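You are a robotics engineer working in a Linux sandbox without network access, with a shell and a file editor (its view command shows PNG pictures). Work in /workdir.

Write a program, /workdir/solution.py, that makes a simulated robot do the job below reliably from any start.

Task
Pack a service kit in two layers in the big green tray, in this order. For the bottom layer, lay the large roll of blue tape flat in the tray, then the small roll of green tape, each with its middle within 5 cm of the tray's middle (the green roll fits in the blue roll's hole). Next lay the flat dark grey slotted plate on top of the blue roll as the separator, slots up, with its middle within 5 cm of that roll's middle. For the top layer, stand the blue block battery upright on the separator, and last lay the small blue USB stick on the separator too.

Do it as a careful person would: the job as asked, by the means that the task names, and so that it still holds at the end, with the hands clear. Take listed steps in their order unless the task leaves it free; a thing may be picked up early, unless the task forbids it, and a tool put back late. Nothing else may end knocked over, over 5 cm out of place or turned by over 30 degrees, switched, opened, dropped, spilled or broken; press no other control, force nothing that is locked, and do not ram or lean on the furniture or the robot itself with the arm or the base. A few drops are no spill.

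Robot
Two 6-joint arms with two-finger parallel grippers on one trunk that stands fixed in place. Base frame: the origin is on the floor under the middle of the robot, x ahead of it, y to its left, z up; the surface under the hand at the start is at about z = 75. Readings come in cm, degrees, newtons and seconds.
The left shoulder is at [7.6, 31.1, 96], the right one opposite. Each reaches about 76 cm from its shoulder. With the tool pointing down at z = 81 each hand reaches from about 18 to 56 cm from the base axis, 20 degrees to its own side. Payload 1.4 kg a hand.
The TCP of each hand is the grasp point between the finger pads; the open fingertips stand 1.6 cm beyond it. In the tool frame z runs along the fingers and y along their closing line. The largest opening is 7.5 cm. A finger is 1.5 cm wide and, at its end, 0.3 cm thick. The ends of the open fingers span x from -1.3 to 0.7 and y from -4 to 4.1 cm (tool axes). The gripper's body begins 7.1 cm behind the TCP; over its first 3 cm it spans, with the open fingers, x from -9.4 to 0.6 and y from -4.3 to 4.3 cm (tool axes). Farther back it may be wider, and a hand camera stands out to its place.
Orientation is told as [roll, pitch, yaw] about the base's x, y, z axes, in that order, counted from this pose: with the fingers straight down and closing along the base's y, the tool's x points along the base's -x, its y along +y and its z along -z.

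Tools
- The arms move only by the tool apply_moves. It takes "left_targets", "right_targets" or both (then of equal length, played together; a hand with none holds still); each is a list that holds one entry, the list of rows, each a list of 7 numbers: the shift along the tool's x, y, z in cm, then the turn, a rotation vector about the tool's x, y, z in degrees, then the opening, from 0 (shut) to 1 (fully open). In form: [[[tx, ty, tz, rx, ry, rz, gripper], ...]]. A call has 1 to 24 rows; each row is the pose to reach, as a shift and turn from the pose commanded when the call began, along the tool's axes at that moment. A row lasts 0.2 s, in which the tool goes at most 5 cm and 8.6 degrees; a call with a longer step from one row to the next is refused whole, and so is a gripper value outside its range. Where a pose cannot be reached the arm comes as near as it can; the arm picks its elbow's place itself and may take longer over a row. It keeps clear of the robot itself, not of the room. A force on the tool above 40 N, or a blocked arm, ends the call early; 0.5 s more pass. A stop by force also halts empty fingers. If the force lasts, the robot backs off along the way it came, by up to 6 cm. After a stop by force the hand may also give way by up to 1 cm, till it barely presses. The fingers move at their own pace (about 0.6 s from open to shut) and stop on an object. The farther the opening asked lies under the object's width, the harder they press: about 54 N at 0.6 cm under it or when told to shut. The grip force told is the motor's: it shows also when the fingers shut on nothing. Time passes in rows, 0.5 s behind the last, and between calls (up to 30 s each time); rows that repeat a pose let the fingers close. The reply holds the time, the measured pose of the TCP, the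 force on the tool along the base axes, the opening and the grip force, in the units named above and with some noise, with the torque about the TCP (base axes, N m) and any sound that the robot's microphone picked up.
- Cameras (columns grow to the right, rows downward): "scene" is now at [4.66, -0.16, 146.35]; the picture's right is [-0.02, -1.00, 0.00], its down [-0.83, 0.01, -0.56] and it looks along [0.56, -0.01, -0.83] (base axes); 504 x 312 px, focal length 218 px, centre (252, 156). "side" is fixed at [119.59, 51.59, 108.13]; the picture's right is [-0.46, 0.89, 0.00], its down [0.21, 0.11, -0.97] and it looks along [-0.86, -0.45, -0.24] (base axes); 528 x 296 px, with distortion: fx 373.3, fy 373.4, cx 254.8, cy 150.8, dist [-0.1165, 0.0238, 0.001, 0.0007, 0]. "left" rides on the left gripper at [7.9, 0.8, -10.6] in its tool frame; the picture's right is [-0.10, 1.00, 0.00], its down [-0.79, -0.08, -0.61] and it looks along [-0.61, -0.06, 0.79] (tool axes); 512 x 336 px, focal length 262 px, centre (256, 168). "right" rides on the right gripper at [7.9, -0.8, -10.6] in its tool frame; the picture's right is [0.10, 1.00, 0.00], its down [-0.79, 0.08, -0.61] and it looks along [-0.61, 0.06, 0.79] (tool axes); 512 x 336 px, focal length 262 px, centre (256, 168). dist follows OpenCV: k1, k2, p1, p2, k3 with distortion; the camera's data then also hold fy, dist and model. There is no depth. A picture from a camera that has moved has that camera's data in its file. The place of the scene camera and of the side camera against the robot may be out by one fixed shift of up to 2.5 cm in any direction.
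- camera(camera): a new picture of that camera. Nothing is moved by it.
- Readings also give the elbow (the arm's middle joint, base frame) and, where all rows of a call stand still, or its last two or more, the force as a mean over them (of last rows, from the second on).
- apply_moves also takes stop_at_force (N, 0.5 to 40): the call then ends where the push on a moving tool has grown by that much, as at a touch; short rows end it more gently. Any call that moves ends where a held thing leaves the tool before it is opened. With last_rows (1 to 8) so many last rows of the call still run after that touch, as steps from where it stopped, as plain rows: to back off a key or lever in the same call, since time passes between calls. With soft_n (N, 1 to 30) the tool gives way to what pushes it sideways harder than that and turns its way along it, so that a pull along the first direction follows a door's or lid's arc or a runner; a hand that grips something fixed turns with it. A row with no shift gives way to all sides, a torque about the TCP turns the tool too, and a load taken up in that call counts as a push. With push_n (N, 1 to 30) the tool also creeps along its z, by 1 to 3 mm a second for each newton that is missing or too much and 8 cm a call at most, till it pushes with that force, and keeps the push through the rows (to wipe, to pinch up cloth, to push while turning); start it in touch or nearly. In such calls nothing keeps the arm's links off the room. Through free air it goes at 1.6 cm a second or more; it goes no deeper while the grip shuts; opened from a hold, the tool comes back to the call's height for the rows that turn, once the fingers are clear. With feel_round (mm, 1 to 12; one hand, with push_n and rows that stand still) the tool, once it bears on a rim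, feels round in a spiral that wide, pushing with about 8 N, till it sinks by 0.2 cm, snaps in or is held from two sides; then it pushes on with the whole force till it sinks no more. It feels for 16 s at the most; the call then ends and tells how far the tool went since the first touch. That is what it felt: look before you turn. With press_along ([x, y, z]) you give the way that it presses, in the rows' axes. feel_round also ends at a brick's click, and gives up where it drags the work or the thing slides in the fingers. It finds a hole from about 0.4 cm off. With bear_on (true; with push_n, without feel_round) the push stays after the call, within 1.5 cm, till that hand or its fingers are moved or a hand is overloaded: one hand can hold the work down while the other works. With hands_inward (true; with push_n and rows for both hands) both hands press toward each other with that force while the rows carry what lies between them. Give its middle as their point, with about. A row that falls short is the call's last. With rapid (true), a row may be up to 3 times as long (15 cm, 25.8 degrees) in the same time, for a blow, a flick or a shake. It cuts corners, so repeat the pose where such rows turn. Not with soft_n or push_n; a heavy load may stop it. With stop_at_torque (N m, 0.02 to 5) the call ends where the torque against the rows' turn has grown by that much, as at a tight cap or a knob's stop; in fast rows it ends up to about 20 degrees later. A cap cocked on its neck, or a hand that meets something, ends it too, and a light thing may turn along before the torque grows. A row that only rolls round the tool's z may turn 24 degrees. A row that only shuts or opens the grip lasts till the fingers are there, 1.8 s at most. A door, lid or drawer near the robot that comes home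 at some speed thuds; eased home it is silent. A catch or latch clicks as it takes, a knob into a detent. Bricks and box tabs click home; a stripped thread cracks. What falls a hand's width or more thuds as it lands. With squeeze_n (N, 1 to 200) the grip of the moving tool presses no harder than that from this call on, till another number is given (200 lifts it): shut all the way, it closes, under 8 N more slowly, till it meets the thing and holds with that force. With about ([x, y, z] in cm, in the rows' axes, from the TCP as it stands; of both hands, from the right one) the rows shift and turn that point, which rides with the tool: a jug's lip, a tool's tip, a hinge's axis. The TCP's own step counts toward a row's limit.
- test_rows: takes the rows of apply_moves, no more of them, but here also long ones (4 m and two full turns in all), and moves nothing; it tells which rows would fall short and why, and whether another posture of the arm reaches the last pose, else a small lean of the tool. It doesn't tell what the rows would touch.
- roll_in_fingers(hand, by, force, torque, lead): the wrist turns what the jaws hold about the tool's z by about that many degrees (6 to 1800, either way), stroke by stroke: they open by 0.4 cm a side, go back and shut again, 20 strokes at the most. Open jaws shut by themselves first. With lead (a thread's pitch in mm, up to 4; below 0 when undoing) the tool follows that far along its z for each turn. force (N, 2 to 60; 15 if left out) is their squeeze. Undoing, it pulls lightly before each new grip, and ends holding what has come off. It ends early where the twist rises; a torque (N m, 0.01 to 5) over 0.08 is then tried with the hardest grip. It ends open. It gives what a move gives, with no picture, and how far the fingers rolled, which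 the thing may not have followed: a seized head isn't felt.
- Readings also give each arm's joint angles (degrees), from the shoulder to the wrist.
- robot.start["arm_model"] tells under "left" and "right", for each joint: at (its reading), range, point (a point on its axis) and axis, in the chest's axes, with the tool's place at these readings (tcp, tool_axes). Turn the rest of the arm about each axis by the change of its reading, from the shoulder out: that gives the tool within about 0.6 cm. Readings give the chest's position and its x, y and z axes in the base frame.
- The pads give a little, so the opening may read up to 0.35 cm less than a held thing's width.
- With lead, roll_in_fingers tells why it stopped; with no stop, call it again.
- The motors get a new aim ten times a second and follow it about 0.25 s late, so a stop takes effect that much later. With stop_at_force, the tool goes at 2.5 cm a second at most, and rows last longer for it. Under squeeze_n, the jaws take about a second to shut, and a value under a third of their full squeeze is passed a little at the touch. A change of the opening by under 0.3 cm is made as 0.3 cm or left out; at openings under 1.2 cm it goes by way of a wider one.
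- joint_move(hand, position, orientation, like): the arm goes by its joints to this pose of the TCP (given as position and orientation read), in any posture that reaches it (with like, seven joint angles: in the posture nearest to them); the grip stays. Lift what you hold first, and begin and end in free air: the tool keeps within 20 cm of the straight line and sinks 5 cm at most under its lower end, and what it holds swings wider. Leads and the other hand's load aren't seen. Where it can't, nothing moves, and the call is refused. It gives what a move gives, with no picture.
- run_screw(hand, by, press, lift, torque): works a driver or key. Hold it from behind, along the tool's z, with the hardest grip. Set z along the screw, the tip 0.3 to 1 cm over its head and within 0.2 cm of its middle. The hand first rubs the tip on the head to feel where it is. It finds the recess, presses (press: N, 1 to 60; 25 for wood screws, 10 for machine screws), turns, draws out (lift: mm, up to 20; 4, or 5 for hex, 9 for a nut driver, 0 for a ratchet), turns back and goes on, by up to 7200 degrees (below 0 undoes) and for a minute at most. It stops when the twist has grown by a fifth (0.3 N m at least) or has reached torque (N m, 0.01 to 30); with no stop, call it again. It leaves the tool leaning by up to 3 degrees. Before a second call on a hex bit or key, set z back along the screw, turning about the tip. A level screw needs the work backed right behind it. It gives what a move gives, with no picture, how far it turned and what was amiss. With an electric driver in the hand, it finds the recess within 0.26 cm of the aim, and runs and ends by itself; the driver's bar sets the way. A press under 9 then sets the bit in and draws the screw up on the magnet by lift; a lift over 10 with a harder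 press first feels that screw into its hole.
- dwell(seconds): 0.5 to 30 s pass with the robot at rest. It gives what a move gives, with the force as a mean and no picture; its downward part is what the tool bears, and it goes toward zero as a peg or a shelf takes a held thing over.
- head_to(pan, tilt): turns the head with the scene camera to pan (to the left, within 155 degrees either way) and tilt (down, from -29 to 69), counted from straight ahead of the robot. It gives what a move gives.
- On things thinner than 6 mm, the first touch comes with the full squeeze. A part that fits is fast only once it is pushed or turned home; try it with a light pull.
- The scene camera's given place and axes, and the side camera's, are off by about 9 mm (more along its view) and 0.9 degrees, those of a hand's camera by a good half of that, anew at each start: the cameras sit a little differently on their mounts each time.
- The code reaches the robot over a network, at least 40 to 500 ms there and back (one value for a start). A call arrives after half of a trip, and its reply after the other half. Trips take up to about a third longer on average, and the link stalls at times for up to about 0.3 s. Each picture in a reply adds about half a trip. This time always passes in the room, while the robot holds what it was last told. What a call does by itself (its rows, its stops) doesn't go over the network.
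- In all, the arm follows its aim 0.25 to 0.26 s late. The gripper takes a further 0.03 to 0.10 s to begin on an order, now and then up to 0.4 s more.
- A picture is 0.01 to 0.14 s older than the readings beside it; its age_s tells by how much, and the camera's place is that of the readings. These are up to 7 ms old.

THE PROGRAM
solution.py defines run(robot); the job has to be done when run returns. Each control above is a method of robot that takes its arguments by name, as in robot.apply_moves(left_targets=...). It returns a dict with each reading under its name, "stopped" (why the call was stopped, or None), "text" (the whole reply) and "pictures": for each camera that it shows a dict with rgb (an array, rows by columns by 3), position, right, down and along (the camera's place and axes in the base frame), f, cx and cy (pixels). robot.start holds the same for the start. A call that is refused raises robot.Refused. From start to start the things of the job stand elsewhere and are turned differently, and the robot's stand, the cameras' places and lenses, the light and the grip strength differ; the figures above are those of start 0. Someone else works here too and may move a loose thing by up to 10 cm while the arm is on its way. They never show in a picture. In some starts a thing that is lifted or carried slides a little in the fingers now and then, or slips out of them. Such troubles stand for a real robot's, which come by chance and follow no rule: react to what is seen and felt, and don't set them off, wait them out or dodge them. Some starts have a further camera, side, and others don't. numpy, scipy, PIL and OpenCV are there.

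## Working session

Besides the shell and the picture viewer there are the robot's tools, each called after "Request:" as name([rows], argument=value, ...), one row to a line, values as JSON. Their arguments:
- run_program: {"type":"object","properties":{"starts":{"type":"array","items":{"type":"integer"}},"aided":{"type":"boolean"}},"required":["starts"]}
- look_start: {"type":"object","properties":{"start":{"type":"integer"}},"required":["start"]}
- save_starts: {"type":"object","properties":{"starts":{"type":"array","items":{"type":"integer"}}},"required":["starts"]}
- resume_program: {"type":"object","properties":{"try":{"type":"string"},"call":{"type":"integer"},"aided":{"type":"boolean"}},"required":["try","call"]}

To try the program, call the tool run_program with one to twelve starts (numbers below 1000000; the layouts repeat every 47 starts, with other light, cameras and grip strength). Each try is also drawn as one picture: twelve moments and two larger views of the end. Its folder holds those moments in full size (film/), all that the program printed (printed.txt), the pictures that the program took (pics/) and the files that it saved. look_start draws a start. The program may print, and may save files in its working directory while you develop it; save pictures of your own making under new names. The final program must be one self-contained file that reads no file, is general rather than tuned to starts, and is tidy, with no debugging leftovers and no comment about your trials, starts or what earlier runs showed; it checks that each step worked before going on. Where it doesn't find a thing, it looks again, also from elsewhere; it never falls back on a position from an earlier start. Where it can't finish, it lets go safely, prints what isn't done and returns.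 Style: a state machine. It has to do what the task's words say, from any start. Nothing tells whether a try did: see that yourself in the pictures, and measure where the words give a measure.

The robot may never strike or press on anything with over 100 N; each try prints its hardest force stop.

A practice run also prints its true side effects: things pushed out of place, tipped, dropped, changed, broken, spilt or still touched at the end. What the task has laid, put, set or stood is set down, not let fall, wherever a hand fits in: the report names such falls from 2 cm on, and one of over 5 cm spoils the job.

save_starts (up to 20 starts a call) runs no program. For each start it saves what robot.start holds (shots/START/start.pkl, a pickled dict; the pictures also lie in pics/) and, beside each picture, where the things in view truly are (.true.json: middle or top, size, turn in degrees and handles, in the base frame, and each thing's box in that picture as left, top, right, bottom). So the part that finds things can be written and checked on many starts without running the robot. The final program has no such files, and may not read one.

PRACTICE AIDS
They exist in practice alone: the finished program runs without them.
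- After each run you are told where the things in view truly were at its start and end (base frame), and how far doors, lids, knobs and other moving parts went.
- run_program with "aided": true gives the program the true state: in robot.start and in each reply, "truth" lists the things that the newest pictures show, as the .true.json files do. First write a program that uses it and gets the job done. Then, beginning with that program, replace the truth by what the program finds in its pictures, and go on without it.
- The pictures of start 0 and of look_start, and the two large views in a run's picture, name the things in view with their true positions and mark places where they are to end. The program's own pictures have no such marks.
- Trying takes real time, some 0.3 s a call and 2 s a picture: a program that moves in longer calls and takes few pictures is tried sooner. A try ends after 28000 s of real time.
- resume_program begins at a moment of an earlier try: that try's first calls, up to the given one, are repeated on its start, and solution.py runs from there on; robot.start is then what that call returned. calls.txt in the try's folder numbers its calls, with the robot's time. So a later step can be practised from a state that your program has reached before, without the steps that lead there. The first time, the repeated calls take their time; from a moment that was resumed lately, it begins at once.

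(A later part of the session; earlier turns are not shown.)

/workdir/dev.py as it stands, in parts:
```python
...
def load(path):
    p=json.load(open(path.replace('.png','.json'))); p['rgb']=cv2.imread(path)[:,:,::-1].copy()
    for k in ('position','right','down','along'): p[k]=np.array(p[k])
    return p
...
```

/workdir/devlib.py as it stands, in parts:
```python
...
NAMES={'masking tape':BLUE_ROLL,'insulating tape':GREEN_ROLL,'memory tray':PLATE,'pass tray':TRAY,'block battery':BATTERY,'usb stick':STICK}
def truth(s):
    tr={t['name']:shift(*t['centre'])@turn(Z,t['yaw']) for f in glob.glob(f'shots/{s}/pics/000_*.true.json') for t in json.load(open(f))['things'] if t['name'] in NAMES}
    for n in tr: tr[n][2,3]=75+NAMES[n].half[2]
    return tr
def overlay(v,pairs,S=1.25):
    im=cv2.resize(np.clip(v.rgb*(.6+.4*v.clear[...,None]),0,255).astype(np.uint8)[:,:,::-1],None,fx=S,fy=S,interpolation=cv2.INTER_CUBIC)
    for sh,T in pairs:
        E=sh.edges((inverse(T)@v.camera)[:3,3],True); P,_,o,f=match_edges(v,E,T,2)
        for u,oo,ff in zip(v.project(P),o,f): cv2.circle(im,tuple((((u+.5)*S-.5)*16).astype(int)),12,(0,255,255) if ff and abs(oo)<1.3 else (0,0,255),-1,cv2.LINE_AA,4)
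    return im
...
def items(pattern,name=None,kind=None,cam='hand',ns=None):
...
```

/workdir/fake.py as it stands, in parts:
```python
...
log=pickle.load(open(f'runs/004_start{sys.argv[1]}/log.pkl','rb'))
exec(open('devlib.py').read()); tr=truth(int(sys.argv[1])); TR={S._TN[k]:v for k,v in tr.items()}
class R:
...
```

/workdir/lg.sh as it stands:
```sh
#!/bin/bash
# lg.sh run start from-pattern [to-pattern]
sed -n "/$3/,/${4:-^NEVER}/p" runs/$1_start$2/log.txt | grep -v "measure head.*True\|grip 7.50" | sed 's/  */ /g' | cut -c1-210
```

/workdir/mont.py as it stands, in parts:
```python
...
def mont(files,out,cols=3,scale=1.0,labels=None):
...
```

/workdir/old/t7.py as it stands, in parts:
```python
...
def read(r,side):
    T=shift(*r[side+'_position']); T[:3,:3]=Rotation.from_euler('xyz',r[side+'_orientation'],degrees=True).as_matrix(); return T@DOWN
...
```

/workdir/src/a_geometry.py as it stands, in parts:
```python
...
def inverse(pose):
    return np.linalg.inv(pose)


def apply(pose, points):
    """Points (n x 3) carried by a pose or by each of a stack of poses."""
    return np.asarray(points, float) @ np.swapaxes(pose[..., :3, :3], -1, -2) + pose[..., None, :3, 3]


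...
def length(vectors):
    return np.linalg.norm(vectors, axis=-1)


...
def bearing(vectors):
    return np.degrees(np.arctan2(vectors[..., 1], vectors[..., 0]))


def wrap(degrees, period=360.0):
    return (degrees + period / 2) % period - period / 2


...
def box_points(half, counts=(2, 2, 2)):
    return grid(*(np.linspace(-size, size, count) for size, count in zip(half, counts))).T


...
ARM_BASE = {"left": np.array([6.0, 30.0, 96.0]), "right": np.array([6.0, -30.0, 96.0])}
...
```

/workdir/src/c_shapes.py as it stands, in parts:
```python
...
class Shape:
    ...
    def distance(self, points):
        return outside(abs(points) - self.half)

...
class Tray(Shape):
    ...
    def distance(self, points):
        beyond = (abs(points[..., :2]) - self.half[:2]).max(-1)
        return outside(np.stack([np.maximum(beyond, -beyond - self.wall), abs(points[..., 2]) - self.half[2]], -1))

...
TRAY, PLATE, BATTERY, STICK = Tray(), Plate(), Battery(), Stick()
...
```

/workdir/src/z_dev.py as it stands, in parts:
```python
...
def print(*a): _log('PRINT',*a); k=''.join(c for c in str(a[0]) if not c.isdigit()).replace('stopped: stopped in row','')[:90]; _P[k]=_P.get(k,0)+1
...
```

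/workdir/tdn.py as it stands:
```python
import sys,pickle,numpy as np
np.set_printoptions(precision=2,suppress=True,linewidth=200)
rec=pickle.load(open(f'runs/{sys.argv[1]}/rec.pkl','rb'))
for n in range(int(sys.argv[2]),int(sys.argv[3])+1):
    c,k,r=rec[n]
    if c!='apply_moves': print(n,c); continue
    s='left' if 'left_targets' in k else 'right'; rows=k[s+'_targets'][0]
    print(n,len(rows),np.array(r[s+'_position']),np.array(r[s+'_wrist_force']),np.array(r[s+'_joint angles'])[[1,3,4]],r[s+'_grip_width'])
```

```bash
cd /workdir && ./lg.sh 009 19 "INSPECT battery" | grep -v "INSPECT\|SURVEY\|RECOVER\|head" | head -90
```

```text
[244] measure hand battery True 1.00/1.0/0.92/0 [ 54.95 -12.25 77.4 ] yaw 7 tilt 0 ERR [0.25 0.25 0. ] yaw -179 truetilt 0
[244] PLAN battery
[244] plan right cost 2.77 lean 42.50 w 1.70 open 4.30 skew 0.00 q [ 23.24 39.74 104.89 -10.93 100.42 9.59] [39.32 62.56 51.23 18.1 85.92 -6.46] place [1.5 1.75 2.9 ]
[244] GRASP battery
[248] measure hand battery False none [ 54.95 -12.25 77.4 ]
[248] PRINT battery, grasp: it is no longer where it was
[255] measure hand battery True 1.00/1.0/0.93/0 [ 55. -12.14 77.4 ] yaw 7 tilt 0 ERR [ 0.3 0.36 -0. ] yaw -179 truetilt 0
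[255] PLAN battery
[255] plan right cost 2.78 lean 42.50 w 1.70 open 4.30 skew 0.00 q [ 23.51 40.09 104.34 -10.48 101.27 10.36] [39.34 62.84 50.79 18.35 86.16 -6.39] place [1.5 1.75 2.9 ]
[255] GRASP battery
[259] measure hand battery False none [ 55. -12.14 77.4 ]
[259] PRINT battery, grasp: it is no longer where it was
[266] measure hand battery True 0.98/1.0/0.82/1 [ 55.01 -12.26 77.4 ] yaw 7 tilt 0 ERR [0.31 0.24 0. ] yaw -179 truetilt 0
[266] PLAN battery
[266] plan right cost 2.77 lean 42.50 w 1.70 open 4.30 skew 0.00 q [ 23.2 39.56 104.94 -10.92 100.38 9.82] [39.31 62.2 51.72 17.81 85.73 -6.41] place [1.5 1.75 2.9 ]
[266] GRASP battery
[270] measure hand battery False none [ 55.01 -12.26 77.4 ]
[270] PRINT battery, grasp: it is no longer where it was
[277] measure hand battery True 1.00/1.0/0.92/0 [ 54.89 -12.29 77.4 ] yaw 7 tilt 0 ERR [ 0.19 0.21 -0. ] yaw -179 truetilt 0
[277] PLAN battery
[277] plan right cost 2.77 lean 42.50 w 1.70 open 4.30 skew 0.00 q [ 23.2 39.49 105.3 -11.24 100.25 9.51] [39.34 62.37 51.54 17.85 85.9 -6.37] place [1.5 1.75 2.9 ]
[277] GRASP battery
[281] measure hand battery False none [ 54.89 -12.29 77.4 ]
[281] PRINT battery, grasp: it is no longer where it was
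[288] measure hand battery True 1.00/1.0/0.94/0 [ 54.98 -12.19 77.4 ] yaw 7 tilt 0 ERR [ 0.28 0.31 -0. ] yaw -179 truetilt 0
[288] PLAN battery
[288] plan right cost 2.77 lean 42.50 w 1.70 open 4.30 skew 0.00 q [ 23.39 39.94 104.55 -10.64 100.9 10.08] [39.32 62.75 50.91 18.31 86.09 -6.34] place [1.5 1.75 2.9 ]
[288] GRASP battery
[292] measure hand battery False none [ 54.98 -12.19 77.4 ]
[292] PRINT battery, grasp: it is no longer where it was
[299] measure hand battery True 0.98/1.0/0.77/0 [ 55.02 -12.21 77.4 ] yaw 8 tilt 0 ERR [0.32 0.29 0. ] yaw -178 truetilt 0
[299] PLAN battery
[299] plan right cost 2.77 lean 42.50 w 1.70 open 4.30 skew 0.00 q [ 23.14 39.61 104.94 -11.05 99.95 9.43] [39.3 62.22 51.75 17.78 85.71 -6.32] place [1.5 1.75 2.9 ]
[299] GRASP battery
[303] measure hand battery False none [ 55.02 -12.21 77.4 ]
[303] PRINT battery, grasp: it is no longer where it was
[310] measure hand battery True 1.00/1.0/0.94/0 [ 54.93 -12.27 77.4 ] yaw 7 tilt 0 ERR [ 0.23 0.23 -0. ] yaw -179 truetilt 0
[310] PLAN battery
[310] plan right cost 2.77 lean 42.50 w 1.70 open 4.30 skew 0.00 q [ 23.21 39.55 105.14 -11.1 100.31 9.6 ] [39.33 62.4 51.45 17.94 85.91 -6.33] place [1.5 1.75 2.9 ]
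[310] GRASP battery
[314] measure hand battery True 0.74/0.8/0.76/0 [ 55.16 -12.2 77.4 ] yaw 15 tilt 0 ERR [ 0.46 0.3 -0. ] yaw -171 truetilt 0
[317] settle [ 0.1 -0.01 0.15]
[320] settle [-0.04 -0.02 0.07]
[321] grip 0.00 1.66
[321] CARRY battery
[324] SET_DOWN battery
[326] heldfit 0.91/0.6/0.90/0 d [-3. 1.4 -3.02 -0.1 -0.1 -0.12] [56.13 10.03 84.18] yaw 41 tilt 3 ERR [0.43 0.53 0.08] yaw 178 truetilt 1
[326] measure hand slotted plate True 0.97/0.5/0.42/0 [56.43 8.37 78.68] yaw 45 tilt 1 ERR [0.33 0.47 0.28] yaw -180 truetilt 0
[331] settle [ 0.08 0.07 -0.01]
[333] heldfit 0.97/0.6/0.91/0 d [-1.1 0.1 -1.6 0.24 0.28 -0.19] [56.37 10.84 82.61] yaw 44 tilt 1 ERR [0.77 0.64 0.01] yaw 177 truetilt 3
[333] measure hand slotted plate True 0.97/0.5/0.46/0 [56.5 8.09 78.68] yaw 45 tilt 1 ERR [0.4 0.19 0.28] yaw -180 truetilt 0
[335] settle [-0.01 -0.01 -0.01]
[342] touch [ 0.2 -0.42 -0.12 0.09 0. 0.01]
[343] grip 3.23 3.26
[344] settle [ 0.01 -0.03 0.72]
[344] VERIFY battery
[349] measure hand slotted plate True 0.91/1.0/0.86/1 [56.63 8.59 78.68] yaw 45 tilt 1 ERR [0.53 0.69 0.28] yaw 180 truetilt 0
[349] measure hand battery True 1.00/1.0/0.96/0 [56.16 10.58 81.6 ] yaw 44 tilt 1 ERR [0.46 0.58 0.3 ] yaw 177 truetilt 0
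[355] measure hand USB stick False none [ 80.38 -40.92 75.45]
[358] measure hand USB stick False none [ 80.38 -32.86 75.45]
[361] measure hand USB stick True 1.00/1.0/0.92/0 [ 71.93 -13.23 75.45] yaw 135 tilt 0 ERR [0.63 0.27 0.05] yaw 1 truetilt 0
[361] PLAN USB stick
[361] plan right cost 7.08 lean 47.50 w 5.80 open 7.50 skew 0.00 q [ 9.8 78.95 33.71 20.75 64.34 -28.09] [ 33.6 49.79 83.6 -6.04 81.12 -10.21] place [-3. -2.8 0.95]
[361] GRASP USB stick
[365] measure hand USB stick True 1.00/1.0/1.00/0 [ 73.75 -14.51 75.45] yaw -44 tilt 0 ERR [ 2.45 -1.01 0.05] yaw -178 truetilt 0
[365] PRINT USB stick, grasp: it is no longer where it was
[366] STOP stopped in row 9 (right hand): the force on the tool passed its limit at 40 N (the readings are from after the stop); the commanded pose is now the measured one [26.1, 41.91, 100.06] [68.89, -13.41, 
[366] PRINT USB stick, survey: the right arm stopped: stopped in row 9 (right hand): the force on the tool passed its limit at 40 N (the readings are from after the stop); the commanded pose is now the measured
[373] measure hand USB stick True 0.93/1.0/0.91/0 [ 71.9 -13.42 75.45] yaw 134 tilt 0 ERR [0.6 0.08 0.05] yaw 0 truetilt 0
[373] PLAN USB stick
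[373] plan right cost 6.85 lean 50.00 w 5.80 open 7.50 skew 0.00 q [ 9.32 74.73 43.59 12.37 63.22 -26.84] [ 33.42 48.71 87.19 -11.15 80.41 -10.01] place [-3. -2.8 0.95]
[373] GRASP USB stick
[374] STOP stopped in row 15 (right hand): the arm was blocked; the commanded pose is now the measured one [26.09, 41.93, 100.06] [71.21, -13.39, 91.53] 7.51 7.51
[374] PRINT USB stick, grasp: the right arm stopped: stopped in row 15 (right hand): the arm was blocked; the commanded pose is now the measured one
[380] measure hand USB stick True 1.00/1.0/0.88/0 [ 71.69 -13.53 75.45] yaw 135 tilt 0 ERR [ 0.39 -0.03 0.05] yaw 1 truetilt 0
[380] PLAN USB stick
[380] plan right cost 6.75 lean 47.50 w 5.80 open 7.50 skew 0.00 q [ 9.42 76.92 37.55 19.01 63.52 -28.68] [ 33.54 49.41 84.02 -6.24 80.66 -10.33] place [-3. -2.8 0.95]
[380] GRASP USB stick
[384] measure hand USB stick True 1.00/1.0/1.00/0 [ 73.43 -14.66 75.45] yaw -44 tilt 0 ERR [ 2.13 -1.16 0.05] yaw -178 truetilt 0
[384] PRINT USB stick, grasp: it is no longer where it was
[385] STOP stopped in row 8 (right hand): the force on the tool passed its limit at 40 N (the readings are from after the stop); the commanded pose is now the measured one [26.1, 41.9, 100.06] [69.96, -13.81, 8
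[385] PRINT USB stick, survey: the right arm stopped: stopped in row 8 (right hand): the force on the tool passed its limit at 40 N (the readings are from after the stop); the commanded pose is now the measured
[392] measure hand USB stick True 1.00/1.0/0.92/0 [ 72.48 -13.51 75.45] yaw 135 tilt 0 ERR [ 1.18 -0.01 0.05] yaw 1 truetilt 0
[392] PLAN USB stick
[392] plan right cost 7.30 lean 47.50 w 5.80 open 7.50 skew 12.00 q [ 11.17 74.07 44.16 11.16 73.26 -17.58] [ 33.54 49.25 84.31 -6.5 80.51 -10.34] place [-3. -2.8 0.95]
[392] GRASP USB stick
[396] measure hand USB stick True 1.00/1.0/1.00/0 [ 73.2 -14.68 75.45] yaw -45 tilt 0 ERR [ 1.9 -1.18 0.05] yaw -179 truetilt 0
[396] PRINT USB stick, grasp: it is no longer where it was
[403] measure hand USB stick True 1.00/1.0/0.91/0 [ 71.55 -13.71 75.45] yaw 135 tilt 0 ERR [ 0.25 -0.21 0.05] yaw 1 truetilt 0
[403] PLAN USB stick
```

```bash
cd /workdir && grep -n "" runs/009_start6/log.txt | sed -n '/\[219\]/,+22p' | cut -c1-220 | head -50; cat > /tmp/a.py <<'E'
exec(open('devlib.py').read())
ims=[]
for pat,ns in (('009_start19',[248,365,384]),('009_start6',[223,158,152])):
    for e in items(pat,ns=ns):
        im=overlay(e['view'],[(e['thing'].shape,e['guesses'][0])]); cv2.putText(im,e['tag'],(5,15),0,.5,(255,255,255)); ims.append(im)
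mont(ims,2)
E
cat mont.py; python3 /tmp/a.py
```

```text
150:[219]   measure hand battery True 0.97/1.0/0.99/0 [ 54.73 -12.58  77.4 ] yaw -77 tilt 0 ERR [0.13 0.22 0.  ] yaw 180 truetilt 0
151:[222]   measure hand battery True 1.00/1.0/0.94/0 [ 54.64 -12.49  77.4 ] yaw -77 tilt 0 ERR [0.04 0.31 0.  ] yaw 180 truetilt 0
152:[222] PLAN battery
153:[222]   plan right cost 3.84 lean 15.00 w 2.60 open 5.50 skew 12.00 q [19.68 63.61 51.05 53.74 95.04 18.02] [46.09 53.81 59.88 53.57 90.24  1.15] place [ 3.   -1.75  2.9 ]
154:[222] GRASP battery
155:[226]   measure hand battery False none [ 54.64 -12.49  77.4 ]
156:[226] PRINT battery, grasp: it is no longer where it was
157:[226] RECOVER battery
158:[226] SURVEY battery
159:[229]   measure head green tray True 1.00/1.0/0.44/0 [36.66  5.   78.5 ] yaw 89 tilt 0 ERR [-0.34  0.    0.  ] yaw 179 truetilt 0
160:[229]   measure head blue roll False none [36.65  5.6  76.84]
161:[229]   measure head green roll False none [36.37  5.48 76.53]
162:[229]   measure head slotted plate True 1.00/1.0/0.96/0 [36.34  5.14 78.59] yaw 43 tilt 0 ERR [-0.46 -0.06  0.19] yaw 179 truetilt 0
163:[229] INSPECT battery
164:[231]   grip 7.50 7.49
165:[233]   measure hand battery True 1.00/1.0/0.90/0 [ 54.57 -12.4   77.4 ] yaw -78 tilt 0 ERR [-0.03  0.4  -0.  ] yaw 179 truetilt 0
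166:[233] PLAN battery
167:[233]   plan right cost 3.92 lean 15.00 w 2.60 open 5.50 skew 12.00 q [19.86 63.68 50.98 53.86 95.42 18.74] [46.12 53.99 59.59 53.72 90.46  1.21] place [ 3.   -1.75  2.9 ]
168:[233] GRASP battery
169:[237]   measure hand battery False none [ 54.57 -12.4   77.4 ]
170:[237] PRINT battery, grasp: it is no longer where it was
171:[237] RECOVER battery
172:[237] SURVEY battery
import cv2,sys,numpy as np
def mont(files,out,cols=3,scale=1.0,labels=None):
    ims=[]
    for i,f in enumerate(files):
        im=cv2.imread(f) if isinstance(f,str) else f.copy()
        if im is None: im=np.zeros((10,10,3),np.uint8)
        im=cv2.resize(im,None,fx=scale,fy=scale,interpolation=cv2.INTER_CUBIC)
        lab=labels[i] if labels else (f[-32:] if isinstance(f,str) else str(i))
        cv2.putText(im,lab,(3,12),0,0.45,(0,0,255),1)
        ims.append(im)
    h=max(i.shape[0] for i in ims);w=max(i.shape[1] for i in ims)
    rows=(len(ims)+cols-1)//cols
    M=np.zeros((rows*h,cols*w,3),np.uint8)
    for k,im in enumerate(ims): M[k//cols*h:k//cols*h+im.shape[0],k%cols*w:k%cols*w+im.shape[1]]=im
    cv2.imwrite(out,M)
if __name__=='__main__':
    mont(sys.argv[4:],sys.argv[1],int(sys.argv[2]),float(sys.argv[3]))Traceback (most recent call last):
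  File "/tmp/a.py", line 6, in <module>
    mont(ims,2)
    ~~~~^^^^^^^
  File "/workdir/mont.py", line 15, in mont
    cv2.imwrite(out,M)
    ~~~~~~~~~~~^^^^^^^
cv2.error: OpenCV(4.12.0) :-1: error: (-5:Bad argument) in function 'imwrite'
> Overload resolution failed:
>  - Expected 'filename' to be a str or path-like object
>  - Expected 'filename' to be a str or path-like object
```

```bash
cd /workdir && cat >> devlib.py <<'E'
def show(*pairs,cols=2,name=None,kind=None,cam='hand',S=1.25):
    ims=[];labs=[]
    for pat,ns in pairs:
        for e in items(pat,name,kind,cam,ns=ns):
            ims.append(overlay(e['view'],[(e['thing'].shape,e['guesses'][0])],S)); labs.append(e['tag']+' '+e['name'])
    mont(ims,'v/a.png',cols,1.0,labs)
E
python3 -c "
exec(open('devlib.py').read())
show(('009_start19',[248,365,384]),('009_start6',[226,158,152]))"
```

```text
(no output)
```

View /workdir/v/a.png

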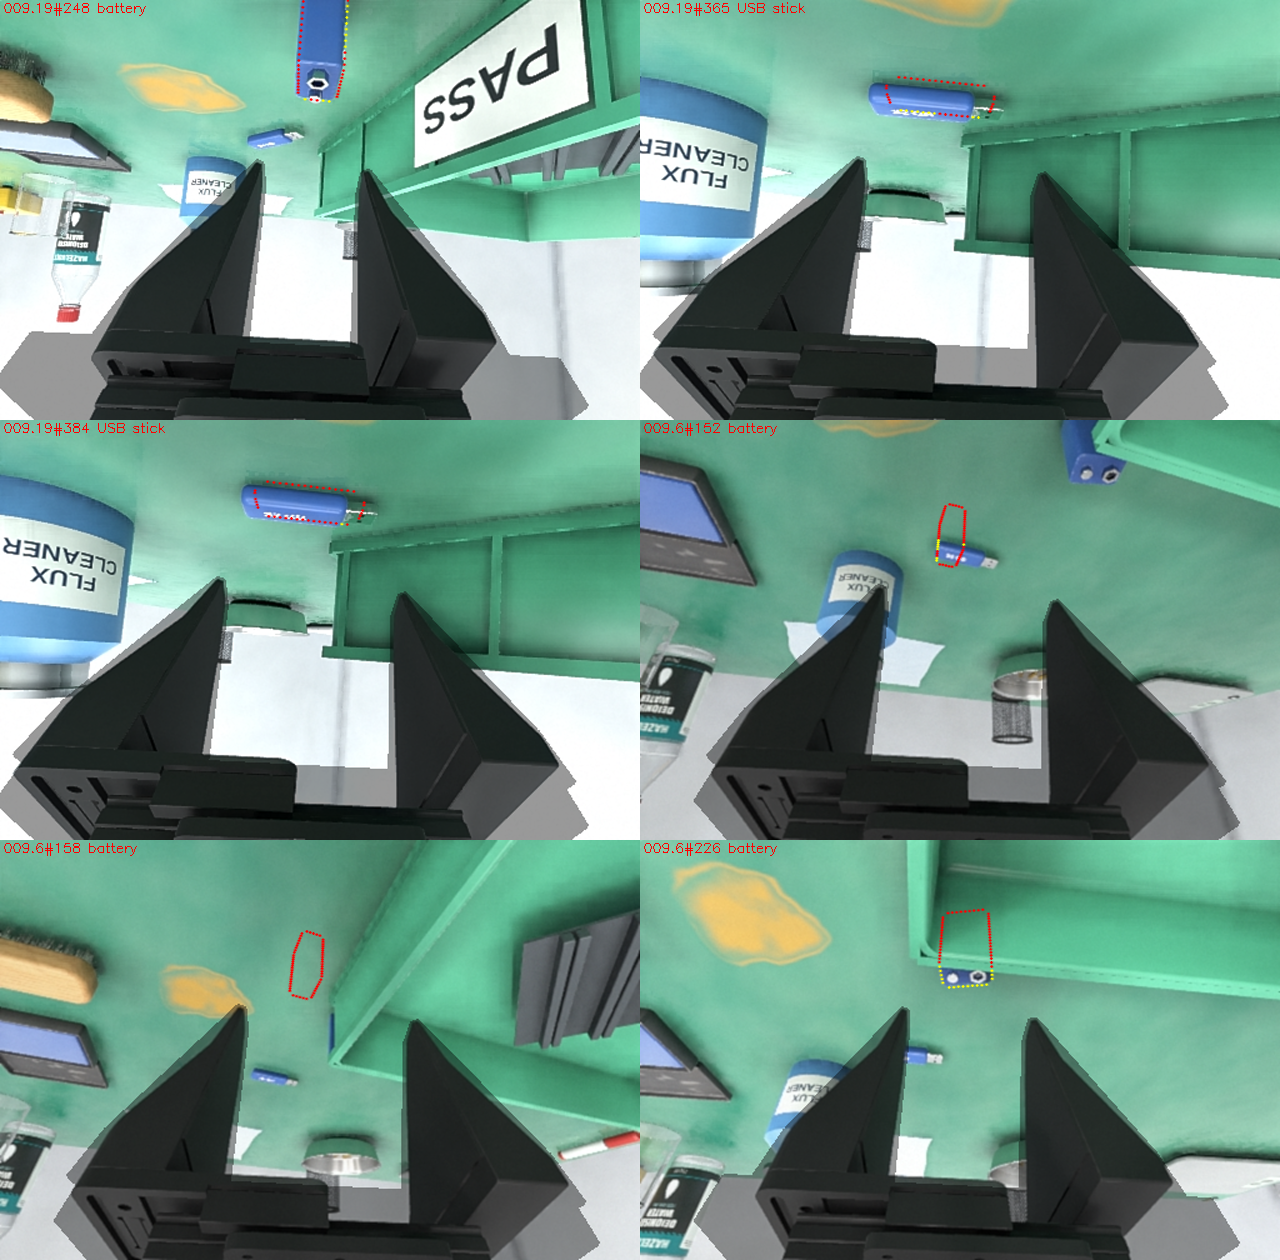

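```bash
cd /workdir && cat > /tmp/a.py <<'E'
exec(open('devlib.py').read())
for s in range(36):
    t=truth(s); o=f'{s:2d} tray {t["pass tray"][:2,3]} {bearing(t["pass tray"][:3,0]):4.0f} r{length((t["pass tray"][:3,3]-ARM_BASE["right"])[:2]):.0f}/{length((t["pass tray"][:3,3]-ARM_BASE["left"])[:2]):.0f}'
    for n in ('block battery','usb stick'):
        if n not in t: o+=' | none'; continue
        P=t[n]; d=P[:3,3]-ARM_BASE['right']; gap=TRAY.distance(apply(inverse(t['pass tray'])@P,box_points(NAMES[n].half,(5,3,2)))).min()
        o+=f' | {P[0,3]:.0f},{P[1,3]:.0f} r{length(d[:2]):.1f} rel{wrap(bearing(P[:3,0])-bearing(d)):4.0f} gap{gap:.1f}'
    print(o)
E
python3 /tmp/a.py; python3 tdn.py 009_start19 362 375; grep -n "" runs/009_start19/calls.txt | sed -n '364,368p' | cut -c1-200
```

```text
 0 tray [45.  14.5]   84 r59/42 | 53,-27 r46.7 rel 140 gap18.8 | 65,-22 r59.6 rel 129 gap11.2
 1 tray [48.5 -1.9]  -95 r51/53 | 63,-35 r57.4 rel-126 gap9.9 | 69,-28 r63.3 rel-120 gap6.1
 2 tray [48.1  3.7]   -8 r54/50 | 57,-35 r51.0 rel 133 gap20.4 | 74,-21 r68.3 rel 171 gap5.4
 3 tray [50.1  4.7]   12 r56/51 | 54,-35 r48.4 rel -87 gap22.8 | 75,-32 r69.4 rel  89 gap22.9
 4 tray [51. 12.]  177 r62/48 | 64,-10 r61.3 rel -54 gap4.2 | 74,-10 r71.4 rel  81 gap2.9
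 5 tray [51.4 10.5]  178 r61/49 | 55,-28 r49.0 rel-159 gap22.0 | 74,-17 r68.9 rel -32 gap9.2
 6 tray [37.  5.]  -90 r47/40 | 55,-13 r51.6 rel  84 gap1.1 | 68,-16 r63.4 rel  75 gap14.5
 7 tray [45.8  0.6]  179 r50/49 | 56,-23 r50.9 rel-108 gap6.6 | 60,-23 r54.4 rel -96 gap4.7
 8 tray [57.2  7.2]   -1 r63/56 | 51,-13 r48.4 rel-114 gap3.8 | 65,-22 r59.7 rel-102 gap11.1
 9 tray [44.  -1.3]  163 r48/49 | 52,-28 r46.5 rel 136 gap6.4 | 70,-28 r64.5 rel-123 gap11.2
10 tray [46.5  1.9]  169 r52/49 | 55,-26 r49.3 rel -69 gap8.5 | 63,-26 r57.5 rel 115 gap5.6
11 tray [41.5  5.8]  -96 r50/43 | 54,-20 r49.2 rel 152 gap2.9 | 62,-19 r57.6 rel-163 gap5.2
12 tray [44.9 10.2]    1 r56/44 | 46,-11 r44.5 rel-130 gap4.3 | 57,-20 r51.7 rel -53 gap12.4
13 tray [45.8 -1.1]  -94 r49/51 | 46,-28 r40.2 rel -52 gap4.6 | 62,-32 r55.8 rel -47 gap6.9
14 tray [52.8  1.7] -164 r57/55 | 44,-24 r38.5 rel -54 gap5.3 | 64,-32 r58.2 rel-166 gap19.0
15 tray [42.9 12.1]    3 r56/41 | 66,-11 r62.7 rel  27 gap7.4 | 61,-16 r56.9 rel  -4 gap12.4
16 tray [43.5  5.9]   -1 r52/45 | 51,-18 r46.8 rel-155 gap7.1 | 66,-13 r62.5 rel 165 gap2.5
17 tray [52.2  8.3] -177 r60/51 | 51,-18 r46.7 rel 116 gap9.8 | 68,-20 r62.8 rel -56 gap10.6
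18 tray [44.4  7.9]   99 r54/44 | 45,-23 r39.3 rel -97 gap9.2 | 64,-22 r58.5 rel  -6 gap11.5
19 tray [57.2 10. ]  -12 r65/55 | 55,-12 r51.7 rel 166 gap6.0 | 71,-14 r67.4 rel 120 gap2.4
20 tray [45.5 10.7] -177 r57/44 | 61,-12 r58.2 rel-107 gap7.0 | 61,-19 r55.7 rel  83 gap12.5
21 tray [46.9  0.5]   -9 r51/50 | 53,-23 r48.0 rel 109 gap5.0 | 70,-25 r64.1 rel  92 gap4.8
22 tray [38.  11.3]   96 r52/37 | 56,-13 r53.3 rel  25 gap4.4 | 55,-24 r49.5 rel  23 gap15.1
23 tray [47. 10.]  -90 r57/46 | 55,-17 r50.4 rel-161 gap4.8 | 68,-7 r66.3 rel 130 gap2.8
24 tray [40.7  0.7]   81 r46/45 | 57,-26 r51.6 rel -34 gap3.8 | 65,-28 r58.7 rel  77 gap11.9
25 tray [34.  16.6]   92 r54/31 | 58,-20 r52.7 rel -12 gap16.6 | 52,-24 r45.9 rel -60 gap17.7
26 tray [49.4 -1.7]   10 r52/54 | 57,-33 r51.1 rel  23 gap16.0 | 64,-25 r58.3 rel -44 gap7.8
27 tray [50.6  3. ]  174 r55/52 | 36,-22 r31.2 rel-125 gap9.4 | 52,-18 r47.8 rel -23 gap4.4
28 tray [46.3 -4.2]    1 r48/53 | 54,-23 r48.3 rel-125 gap2.1 | 62,-24 r56.5 rel  31 gap2.7
29 tray [47.  2.]   14 r52/50 | 52,-33 r45.8 rel 153 gap18.2 | 70,-25 r64.4 rel 131 gap13.2
30 tray [45.6  8. ]   -8 r55/45 | 53,-12 r50.1 rel -12 gap2.5 | 66,-26 r60.0 rel  49 gap12.0
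31 tray [37.  0.]  -90 r43/43 | 49,-40 r44.1 rel  61 gap18.6 | 44,-26 r38.6 rel  83 gap2.5
32 tray [42.   9.7]    1 r54/41 | 45,-18 r40.7 rel  75 gap10.9 | 71,-10 r68.0 rel  28 gap6.2
33 tray [42.  5.]  -90 r50/44 | 55,-18 r50.0 rel-140 gap1.4 | 66,-17 r61.0 rel  72 gap7.0
34 tray [45.1 11. ]   20 r57/43 | 53,-21 r48.3 rel -98 gap16.0 | 64,-14 r60.1 rel-149 gap12.4
35 tray [51.1  6.8]    2 r58/51 | 52,-16 r47.6 rel 134 gap6.5 | 64,-19 r58.6 rel  97 gap7.5
362 9 [ 70.43 -13.3   91.91] [-15.1  -1.6  -1. ] [66.3 29.6 34.7] 7.51
363 8 [ 71.   -13.27  81.36] [-12.2  -1.2   1.6] [75.8 33.2 24.7] 7.51
364 dwell
365 camera
366 9 [ 68.89 -13.41  86.92] [4.4 0.  0.6] [69.6 30.7 37.1] 7.51
367 4 [ 68.43 -13.62  90.07] [ 0.7  0.7 -2.1] [66.6 29.8 40.5] 7.51
368 24 [ 26.32 -43.22 100.51] [ 5.2 -1.9  3.2] [ -2.9 100.8  75.5] 7.51
369 2 [ 25.9  -43.21 100.3 ] [ 2.7 -0.1  0.6] [ -3.1 101.6  75.6] 7.51
370 camera
371 23 [55.47 -7.72 93.62] [-1.7 -0.7  1.3] [40.1 65.3 41.9] 7.51
372 dwell
373 camera
374 15 [ 71.21 -13.39  91.53] [-2.2  0.7 -1.1] [68.4 27.6 33.1] 7.51
375 24 [ 27.05 -43.15 100.07] [ 4.3 -0.9  1.9] [ -1.3 100.4  74.7] 7.51
364:364 525.4 s dwell
365:365 525.5 s camera
366:366 528.1 s apply_moves
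367:367 529.5 s apply_moves
368:368 534.9 s apply_moves
```

```bash
cd /workdir && cat > tch.py <<'E'
import sys,pickle,glob,re,numpy as np
np.set_printoptions(precision=2,suppress=True,linewidth=200)
for d in sorted(glob.glob('runs/'+sys.argv[1])):
    rec=pickle.load(open(d+'/rec.pkl','rb')); st=''
    for l in open(d+'/log.txt'):
        m=re.match(r'\[(\d+)\] ([A-Z_]+) (.*)',l)
        if m and m[2]!='PRINT' and m[2]!='STOP': st=m[2][:3]+' '+m[3][:5]
        m=re.match(r'\[(\d+)\]   touch \[(.*)\]',l)
        if m and (len(sys.argv)<3 or re.search(sys.argv[2],st)):
            n=int(m[1]); s='left' if 'left_targets' in rec[n][1] else 'right'; k=n
            while rec[k][0]=='apply_moves' and len(rec[k][1][s+'_targets'][0])==len(rec[n][1][s+'_targets'][0]) and n-k<30: k-=1
            z=np.array([rec[i][2][s+'_position'][2] for i in range(k,n+1)])
            print(d[5:].replace('_start','.'),st,'end',m[2].split()[-1],' '.join(f'{-100*x:.0f}' for x in np.diff(z)))
E
python3 tch.py '009*' 'SET' | sort -k3,3 -s
```

```text
009.1 SET USB s end 0.21 24 6 -0
009.12 SET USB s end 0.19 4 2 19 1 -0
009.14 SET USB s end 0.4 -4 15 2 10
009.1 SET batte end -0.08 17 21 24 4 2
009.12 SET batte end -0.01 -0 22 10 17 2 4
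009.14 SET batte end -0.11 -0 -0 21 28 -3 19 7 -2
009.1 SET blue  end 0.21 3 2 2 -0 4 3 1 3
009.12 SET blue  end -0.05 12 17 18 13 1 1
009.14 SET blue  end 0.11 6 22 22 2 6
009.19 SET blue  end -0.13 -2 -0 23 9 8 17 4 7
009.1 SET green end 2.34 53 2 7
009.1 SET green end -0.08 16 39 26 14 17 27 -2 19 29 11 22 29 28 14 12 17 1 6
009.12 SET green end 0.01 20 21 20 20 18 23 35 9 31 30 19 23 30 -0 4
009.14 SET green end 2.75 2 17 1 3
009.14 SET green end 0.82 19 29 10 43 25 20 35 21 19 1 7
009.1 SET slott end 0.26 3 -2 7 29 3 -0
009.12 SET slott end 0.34 1 1 1 2 4 -0 2 -1
009.14 SET slott end 0.3 16 8 11 -0Traceback (most recent call last):
  File "/workdir/tch.py", line 12, in <module>
    z=np.array([rec[i][2][s+'_position'][2] for i in range(k,n+1)])
                ~~~~~~~~~^^^^^^^^^^^^^^^
KeyError: 'left_position'
```

```bash
cd /workdir && ./lg.sh 009 23 "INSPECT USB" | grep -v "INSPECT\|SURVEY\|RECOVER\|head" | head -30; ./lg.sh 009 32 "PLAN battery" "INSPECT USB" | grep -v "INSPECT\|SURVEY\|RECOVER\|head" | head -40; ./lg.sh 009 3 "PLAN USB" | grep -v "INSPECT\|SURVEY\|RECOVER\|head" | head -50
```

```text
[177] measure hand USB stick True 0.74/1.0/0.78/0 [ 81.72 -19.92 75.45] yaw 96 tilt 0 ERR [ 13.62 -13.12 0.05] yaw -54 truetilt 0
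[180] measure hand USB stick True 0.76/1.0/0.87/0 [ 82.4 -21.79 75.45] yaw -75 tilt 0 ERR [ 14.3 -14.99 0.05] yaw 135 truetilt 0
[180] PLAN USB stick
[180] plan none
[180] plan none
[180] TUG USB stick
[180] PRINT USB stick, tug: there is no way to get at it
[185] measure hand USB stick True 1.00/1.0/0.87/0 [68.49 -6.89 75.45] yaw 152 tilt 0 ERR [ 0.39 -0.09 0.05] yaw 2 truetilt 0
[188] measure hand USB stick True 1.00/1.0/1.00/0 [68.45 -6.69 75.45] yaw 151 tilt 0 ERR [0.35 0.11 0.05] yaw 1 truetilt 0
[188] PLAN USB stick
[188] plan right cost 6.85 lean 50.00 w 1.76 open 6.57 skew 24.00 q [ 23.88 81.32 32.35 21.8 110.87 20.17] [ 43.56 45.45 95. -8.64 100.35 10.29] place [-1.5 1.75 0.95]
[188] GRASP USB stick
[192] measure hand USB stick False none [68.45 -6.69 75.45]
[192] PRINT USB stick, grasp: it is no longer where it was
[200] measure hand USB stick True 1.00/1.0/0.97/0 [68.42 -6.73 75.45] yaw 150 tilt 0 ERR [0.32 0.07 0.05] yaw 0 truetilt 0
[200] PLAN USB stick
[200] plan right cost 7.01 lean 50.00 w 1.76 open 6.57 skew 24.00 q [ 23.92 81.4 32.28 21.93 111.2 20.54] [ 43.55 45.51 95.02 -8.72 100.33 10.3 ] place [-1.5 1.75 0.95]
[200] GRASP USB stick
[204] measure hand USB stick False none [68.42 -6.73 75.45]
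[204] PRINT USB stick, grasp: it is no longer where it was
[212] measure hand USB stick True 1.00/1.0/0.98/0 [68.35 -7. 75.45] yaw 150 tilt 0 ERR [ 0.25 -0.2 0.05] yaw -0 truetilt 0
[212] PLAN USB stick
[212] plan right cost 7.20 lean 50.00 w 1.76 open 6.57 skew 24.00 q [ 23.8 80.4 34.24 21.06 111.53 21.01] [ 43.56 45.38 95.19 -8.86 100.21 10.29] place [-1.5 1.75 0.95]
[212] GRASP USB stick
[216] measure hand USB stick False none [68.35 -7. 75.45]
[216] PRINT USB stick, grasp: it is no longer where it was
[224] measure hand USB stick True 1.00/1.0/0.95/0 [68.36 -6.91 75.45] yaw 151 tilt 0 ERR [ 0.26 -0.11 0.05] yaw 1 truetilt 0
[224] PLAN USB stick
[224] plan right cost 6.85 lean 50.00 w 1.76 open 6.57 skew 24.00 q [ 23.67 79.86 35.52 19.88 110.45 19.92] [ 43.55 45.41 95.25 -8.98 100.17 10.29] place [-1.5 1.75 0.95]
[224] GRASP USB stick
[130] PLAN battery
[130] plan right cost 1.68 lean 25.00 w 2.60 open 5.20 skew 0.00 q [ 18.01 30.75 113.31 12.53 93.74 11.02] [ 44.57 56.1 57.67 44.11 78.78 -21.85] place [ 3. -1.75 2.9 ]
[130] GRASP battery
[134] measure hand battery True 1.00/1.0/0.96/1 [ 44.75 -17.73 77.4 ] yaw 93 tilt 0 ERR [-0.05 0.07 -0. ] yaw 1 truetilt 0
[135] settle [ 0.01 -0.1 -0.13]
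[136] settle [ 0.02 -0.07 0.25]
[137] grip 0.00 2.56
[137] CARRY battery
[140] SET_DOWN battery
[142] heldfit 1.00/0.6/0.88/0 d [18.43 -6.17 1.06 0.01 0.01 -0.62] [43.59 9.59 84.21] yaw 158 tilt 20 ERR [ 0.19 0.19 -0.29] yaw 2 truetilt 1
[142] measure hand slotted plate True 0.97/0.5/0.48/1 [41.12 7.4 78.4 ] yaw 67 tilt 0 ERR [0.42 0.3 0. ] yaw -179 truetilt 0
[142] PRINT battery, set_down: the right arm does not reach there
[143] CARRY battery
[143] PRINT battery, carry: the right arm does not reach there
[144] CARRY battery
[147] SET_DOWN battery
[149] heldfit 1.00/0.6/0.88/0 d [-0.03 -0.33 0.37 -0.03 -0.01 0.04] [ 44.95 -17.4 80.84] yaw 96 tilt 1 ERR [-0.25 -0.2 -0.66] yaw 2 truetilt 19
[154] settle [-0.09 -0.01 0.03]
[156] heldfit 1.00/0.6/0.85/0 d [ 0. -0.36 0.21 -0.03 0. 0.02] [ 44.81 -17.58 78.6 ] yaw 95 tilt 0 ERR [-0.29 -0.08 -0.6 ] yaw 2 truetilt 19
[159] settle [-0.06 -0.02 0.02]
[167] touch [ 0.06 -0.52 0.16 0.06 -0.05 -0.5 ]
[168] grip 4.16 4.15
[169] settle [0.71 0.23 1.67]
[169] VERIFY battery
[174] measure hand slotted plate False none [41.12 7.4 78.4 ]
[174] measure hand battery True 1.00/1.0/0.96/0 [ 44.24 -17.43 77.4 ] yaw 97 tilt 0 ERR [-0.06 0.17 -0. ] yaw 4 truetilt 0
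[179] measure hand slotted plate True 0.98/1.0/0.93/0 [40.98 7.42 78.4 ] yaw 67 tilt 0 ERR [0.28 0.32 0. ] yaw -179 truetilt 0
[184] measure hand battery True 1.00/1.0/0.95/0 [ 44.34 -17.5 77.4 ] yaw 94 tilt 0 ERR [ 0.04 0.1 -0. ] yaw 1 truetilt 0
[184] PLAN battery
[184] plan right cost 1.65 lean 20.00 w 2.60 open 5.20 skew 0.00 q [ 17.84 32.83 108.53 20.3 92.69 11.85] [ 48.38 57.32 54.46 50.25 81.59 -19.15] place [3. 1.75 2.9 ]
[184] GRASP battery
[188] measure hand battery True 1.00/1.0/0.93/0 [ 44.28 -17.51 77.4 ] yaw 94 tilt 0 ERR [-0.02 0.09 -0. ] yaw 1 truetilt 0
[189] settle [ 0.03 -0.01 0.02]
[190] settle [-0.12 0. 0.1 ]
[191] grip 0.00 2.56
[191] CARRY battery
[194] SET_DOWN battery
[196] heldfit 0.97/0.5/0.86/0 d [-0.1 0.07 -0.47 -0.04 -0.11 -0.17] [40.65 10.78 84.46] yaw 156 tilt 0 ERR [0.25 0.38 0.26] yaw -0 truetilt 1
[196] measure hand slotted plate True 0.98/0.6/0.51/1 [41.14 7.55 78.4 ] yaw 67 tilt 0 ERR [0.44 0.45 0. ] yaw -179 truetilt 0
[200] settle [-0. -0.09 0.12]
[184] PLAN USB stick
[184] plan right cost 5.19 lean 50.00 w 5.80 open 7.50 skew 0.00 q [-1.04 79.97 35.33 13.52 91.65 -1.59] [ 41.91 39.42 105.2 -11.12 114.98 19.76] place [-0. -2.8 0.95]
[184] GRASP USB stick
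[188] measure hand USB stick True 1.00/1.0/0.99/0 [ 75.35 -32.02 75.45] yaw 87 tilt 0 ERR [-0.05 0.08 0.05] yaw 0 truetilt 0
[190] settle [-0.17 0.06 -0.05]
[191] settle [0.1 0.05 0.04]
[195] touch [-0.15 -0.05 -0.14 0.15 -0.03 -0.14]
[196] grip 0.00 5.68
[196] CARRY USB stick
[199] SET_DOWN USB stick
[201] heldfit 1.00/0.9/0.93/0 d [-1.54 0. 1.49 0.09 0.1 -0.01] [49.1 0.22 82.73] yaw 101 tilt 1 ERR [-0.1 0.22 -0.17] yaw 2 truetilt 2
[201] measure hand slotted plate True 0.94/0.6/0.33/0 [48.34 2.86 78.4 ] yaw 10 tilt 0 ERR [-0.26 0.16 0. ] yaw 180 truetilt 0
[206] settle [0.07 0.1 0.23]
[208] heldfit 1.00/0.9/0.95/0 d [-0.42 0.17 0.59 0.07 0.05 -0.01] [48.8 0.05 80.31] yaw 100 tilt 1 ERR [-0.1 0.25 0.01] yaw 2 truetilt 1
[208] measure hand slotted plate False none [48.34 2.86 78.4 ]
[208] PRINT USB stick, set_down: the slotted plate is not where it was
[209] CARRY USB stick
[212] SET_DOWN USB stick
[214] heldfit 1.00/0.9/0.93/0 d [ 0.03 -0.03 0.35 -0.05 -0.01 -0. ] [48.92 0.15 82.77] yaw 100 tilt 0 ERR [-0.08 0.25 -0.03] yaw 3 truetilt 1
[214] measure hand slotted plate True 0.93/0.7/0.48/0 [48.32 2.88 78.4 ] yaw 10 tilt 0 ERR [-0.28 0.18 0. ] yaw 180 truetilt 0
[215] settle [0.01 0.04 0.14]
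[217] heldfit 1.00/0.9/0.95/0 d [-0. 0.07 0.28 0.01 -0. 0.01] [48.77 0.07 80.4 ] yaw 100 tilt 0 ERR [-0.13 0.27 0. ] yaw 3 truetilt 1
[217] measure hand slotted plate False none [48.32 2.88 78.4 ]
[217] PRINT USB stick, set_down: the slotted plate is not where it was
[218] CARRY USB stick
[221] SET_DOWN USB stick
[223] heldfit 1.00/0.9/0.86/0 d [ 0.15 0.19 -0.21 0.06 0.01 -0.01] [ 75.53 -31.57 78.96] yaw 88 tilt 0 ERR [0.33 0.23 0.06] yaw 3 truetilt 1
[228] settle [0.28 0.02 0.78]
[230] heldfit 1.00/0.9/0.91/0 d [-0.06 0.15 0.33 0.06 0. 0. ] [ 75.14 -31.88 75.85] yaw 89 tilt 1 ERR [0.44 0.22 0.15] yaw 4 truetilt 1
[231] settle [ 0.03 0. -0.02]
[238] touch [-0. -0.21 0.07 0.02 -0.02 0.26]
[239] grip 7.28 7.28
[240] settle [0.47 0.01 2.19]
[240] VERIFY USB stick
[245] measure hand slotted plate False none [48.32 2.88 78.4 ]
[245] measure hand battery False none [50.95 5.15 81.3 ]
[245] measure hand USB stick True 1.00/1.0/1.00/0 [ 74.84 -31.8 75.71] yaw 86 tilt 0 ERR [-0.16 0.3 0.31] yaw 1 truetilt 0
[250] measure hand slotted plate True 0.91/0.9/0.80/0 [48.43 2.81 78.4 ] yaw 10 tilt 0 ERR [-0.17 0.11 -0. ] yaw 180 truetilt 0
[255] measure hand battery True 0.98/1.0/0.82/0 [50.85 5.13 81.3 ] yaw 130 tilt 0 ERR [-0.25 0.13 0. ] yaw -179 truetilt 0
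[260] measure hand USB stick True 1.00/1.0/0.96/0 [ 74.87 -31.9 75.45] yaw 85 tilt 0 ERR [-0.13 0.2 0.05] yaw 0 truetilt 0
[260] PLAN USB stick
[260] plan right cost 4.55 lean 47.50 w 5.80 open 7.50 skew 0.00 q [-0.66 81.03 31.28 18.95 93.83 0.41] [ 41.46 39.42 102.91 -6.52 113.65 20.34] place [ 0. -2.8 0.95]
[260] GRASP USB stick
[264] measure hand USB stick True 1.00/1.0/0.98/0 [ 75.02 -31.68 75.45] yaw 86 tilt 0 ERR [0.02 0.42 0.05] yaw 1 truetilt 0
[265] settle [-0.14 0.06 0. ]
[266] settle [-0.06 0.01 -0.13]
[270] touch [-0.19 -0.32 -0.11 0.13 -0.01 -0.1 ]
[271] grip 0.00 5.68
[271] CARRY USB stick
[274] SET_DOWN USB stick
```

```bash
cd /workdir && cat > moved.py <<'E'
import sys,pickle,glob,numpy as np
for d in sorted(glob.glob('runs/'+sys.argv[1])):
    try: ds=pickle.load(open(d+'/ds.pkl','rb'))
    except FileNotFoundError: continue
    last={}
    for e in ds:
        for n,t in e['truth'].items():
            c=np.array(t['centre'])
            if n in last and not e['known'][n][2] and np.linalg.norm(c-last[n][0])>1 and c[2]<79:
                a=last[n][0]; print(d[5:],e['n'],n,a[:2],'->',c[:2],f'd{np.linalg.norm(c-a):.1f} r{np.hypot(a[0]-6,a[1]+30):.0f}->{np.hypot(c[0]-6,c[1]+30):.0f} yaw',last[n][1],t['yaw'])
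            last[n]=(c,t['yaw'])
E
python3 moved.py '00[89]*'
```

```text
008_start11 42 green roll [39.7 32. ] -> [31. 36.] d9.6 r71->71 yaw -178.0 -179.0
008_start7 40 green roll [33.2 24.4] -> [41.6 22.3] d8.7 r61->63 yaw -38.0 -32.0
009_start1 54 green roll [40.3 29. ] -> [45.4 36.6] d9.2 r68->77 yaw 29.0 34.0
009_start14 104 slotted plate [ 36.3 -44.5] -> [ 40.4 -48.7] d5.9 r34->39 yaw 143.0 147.0
009_start3 46 green roll [43.4 34. ] -> [47.  39.2] d6.3 r74->80 yaw 26.0 26.0
009_start4 12 blue roll [60.9 39.4] -> [69.3 36.5] d8.9 r88->92 yaw 88.0 86.0
```

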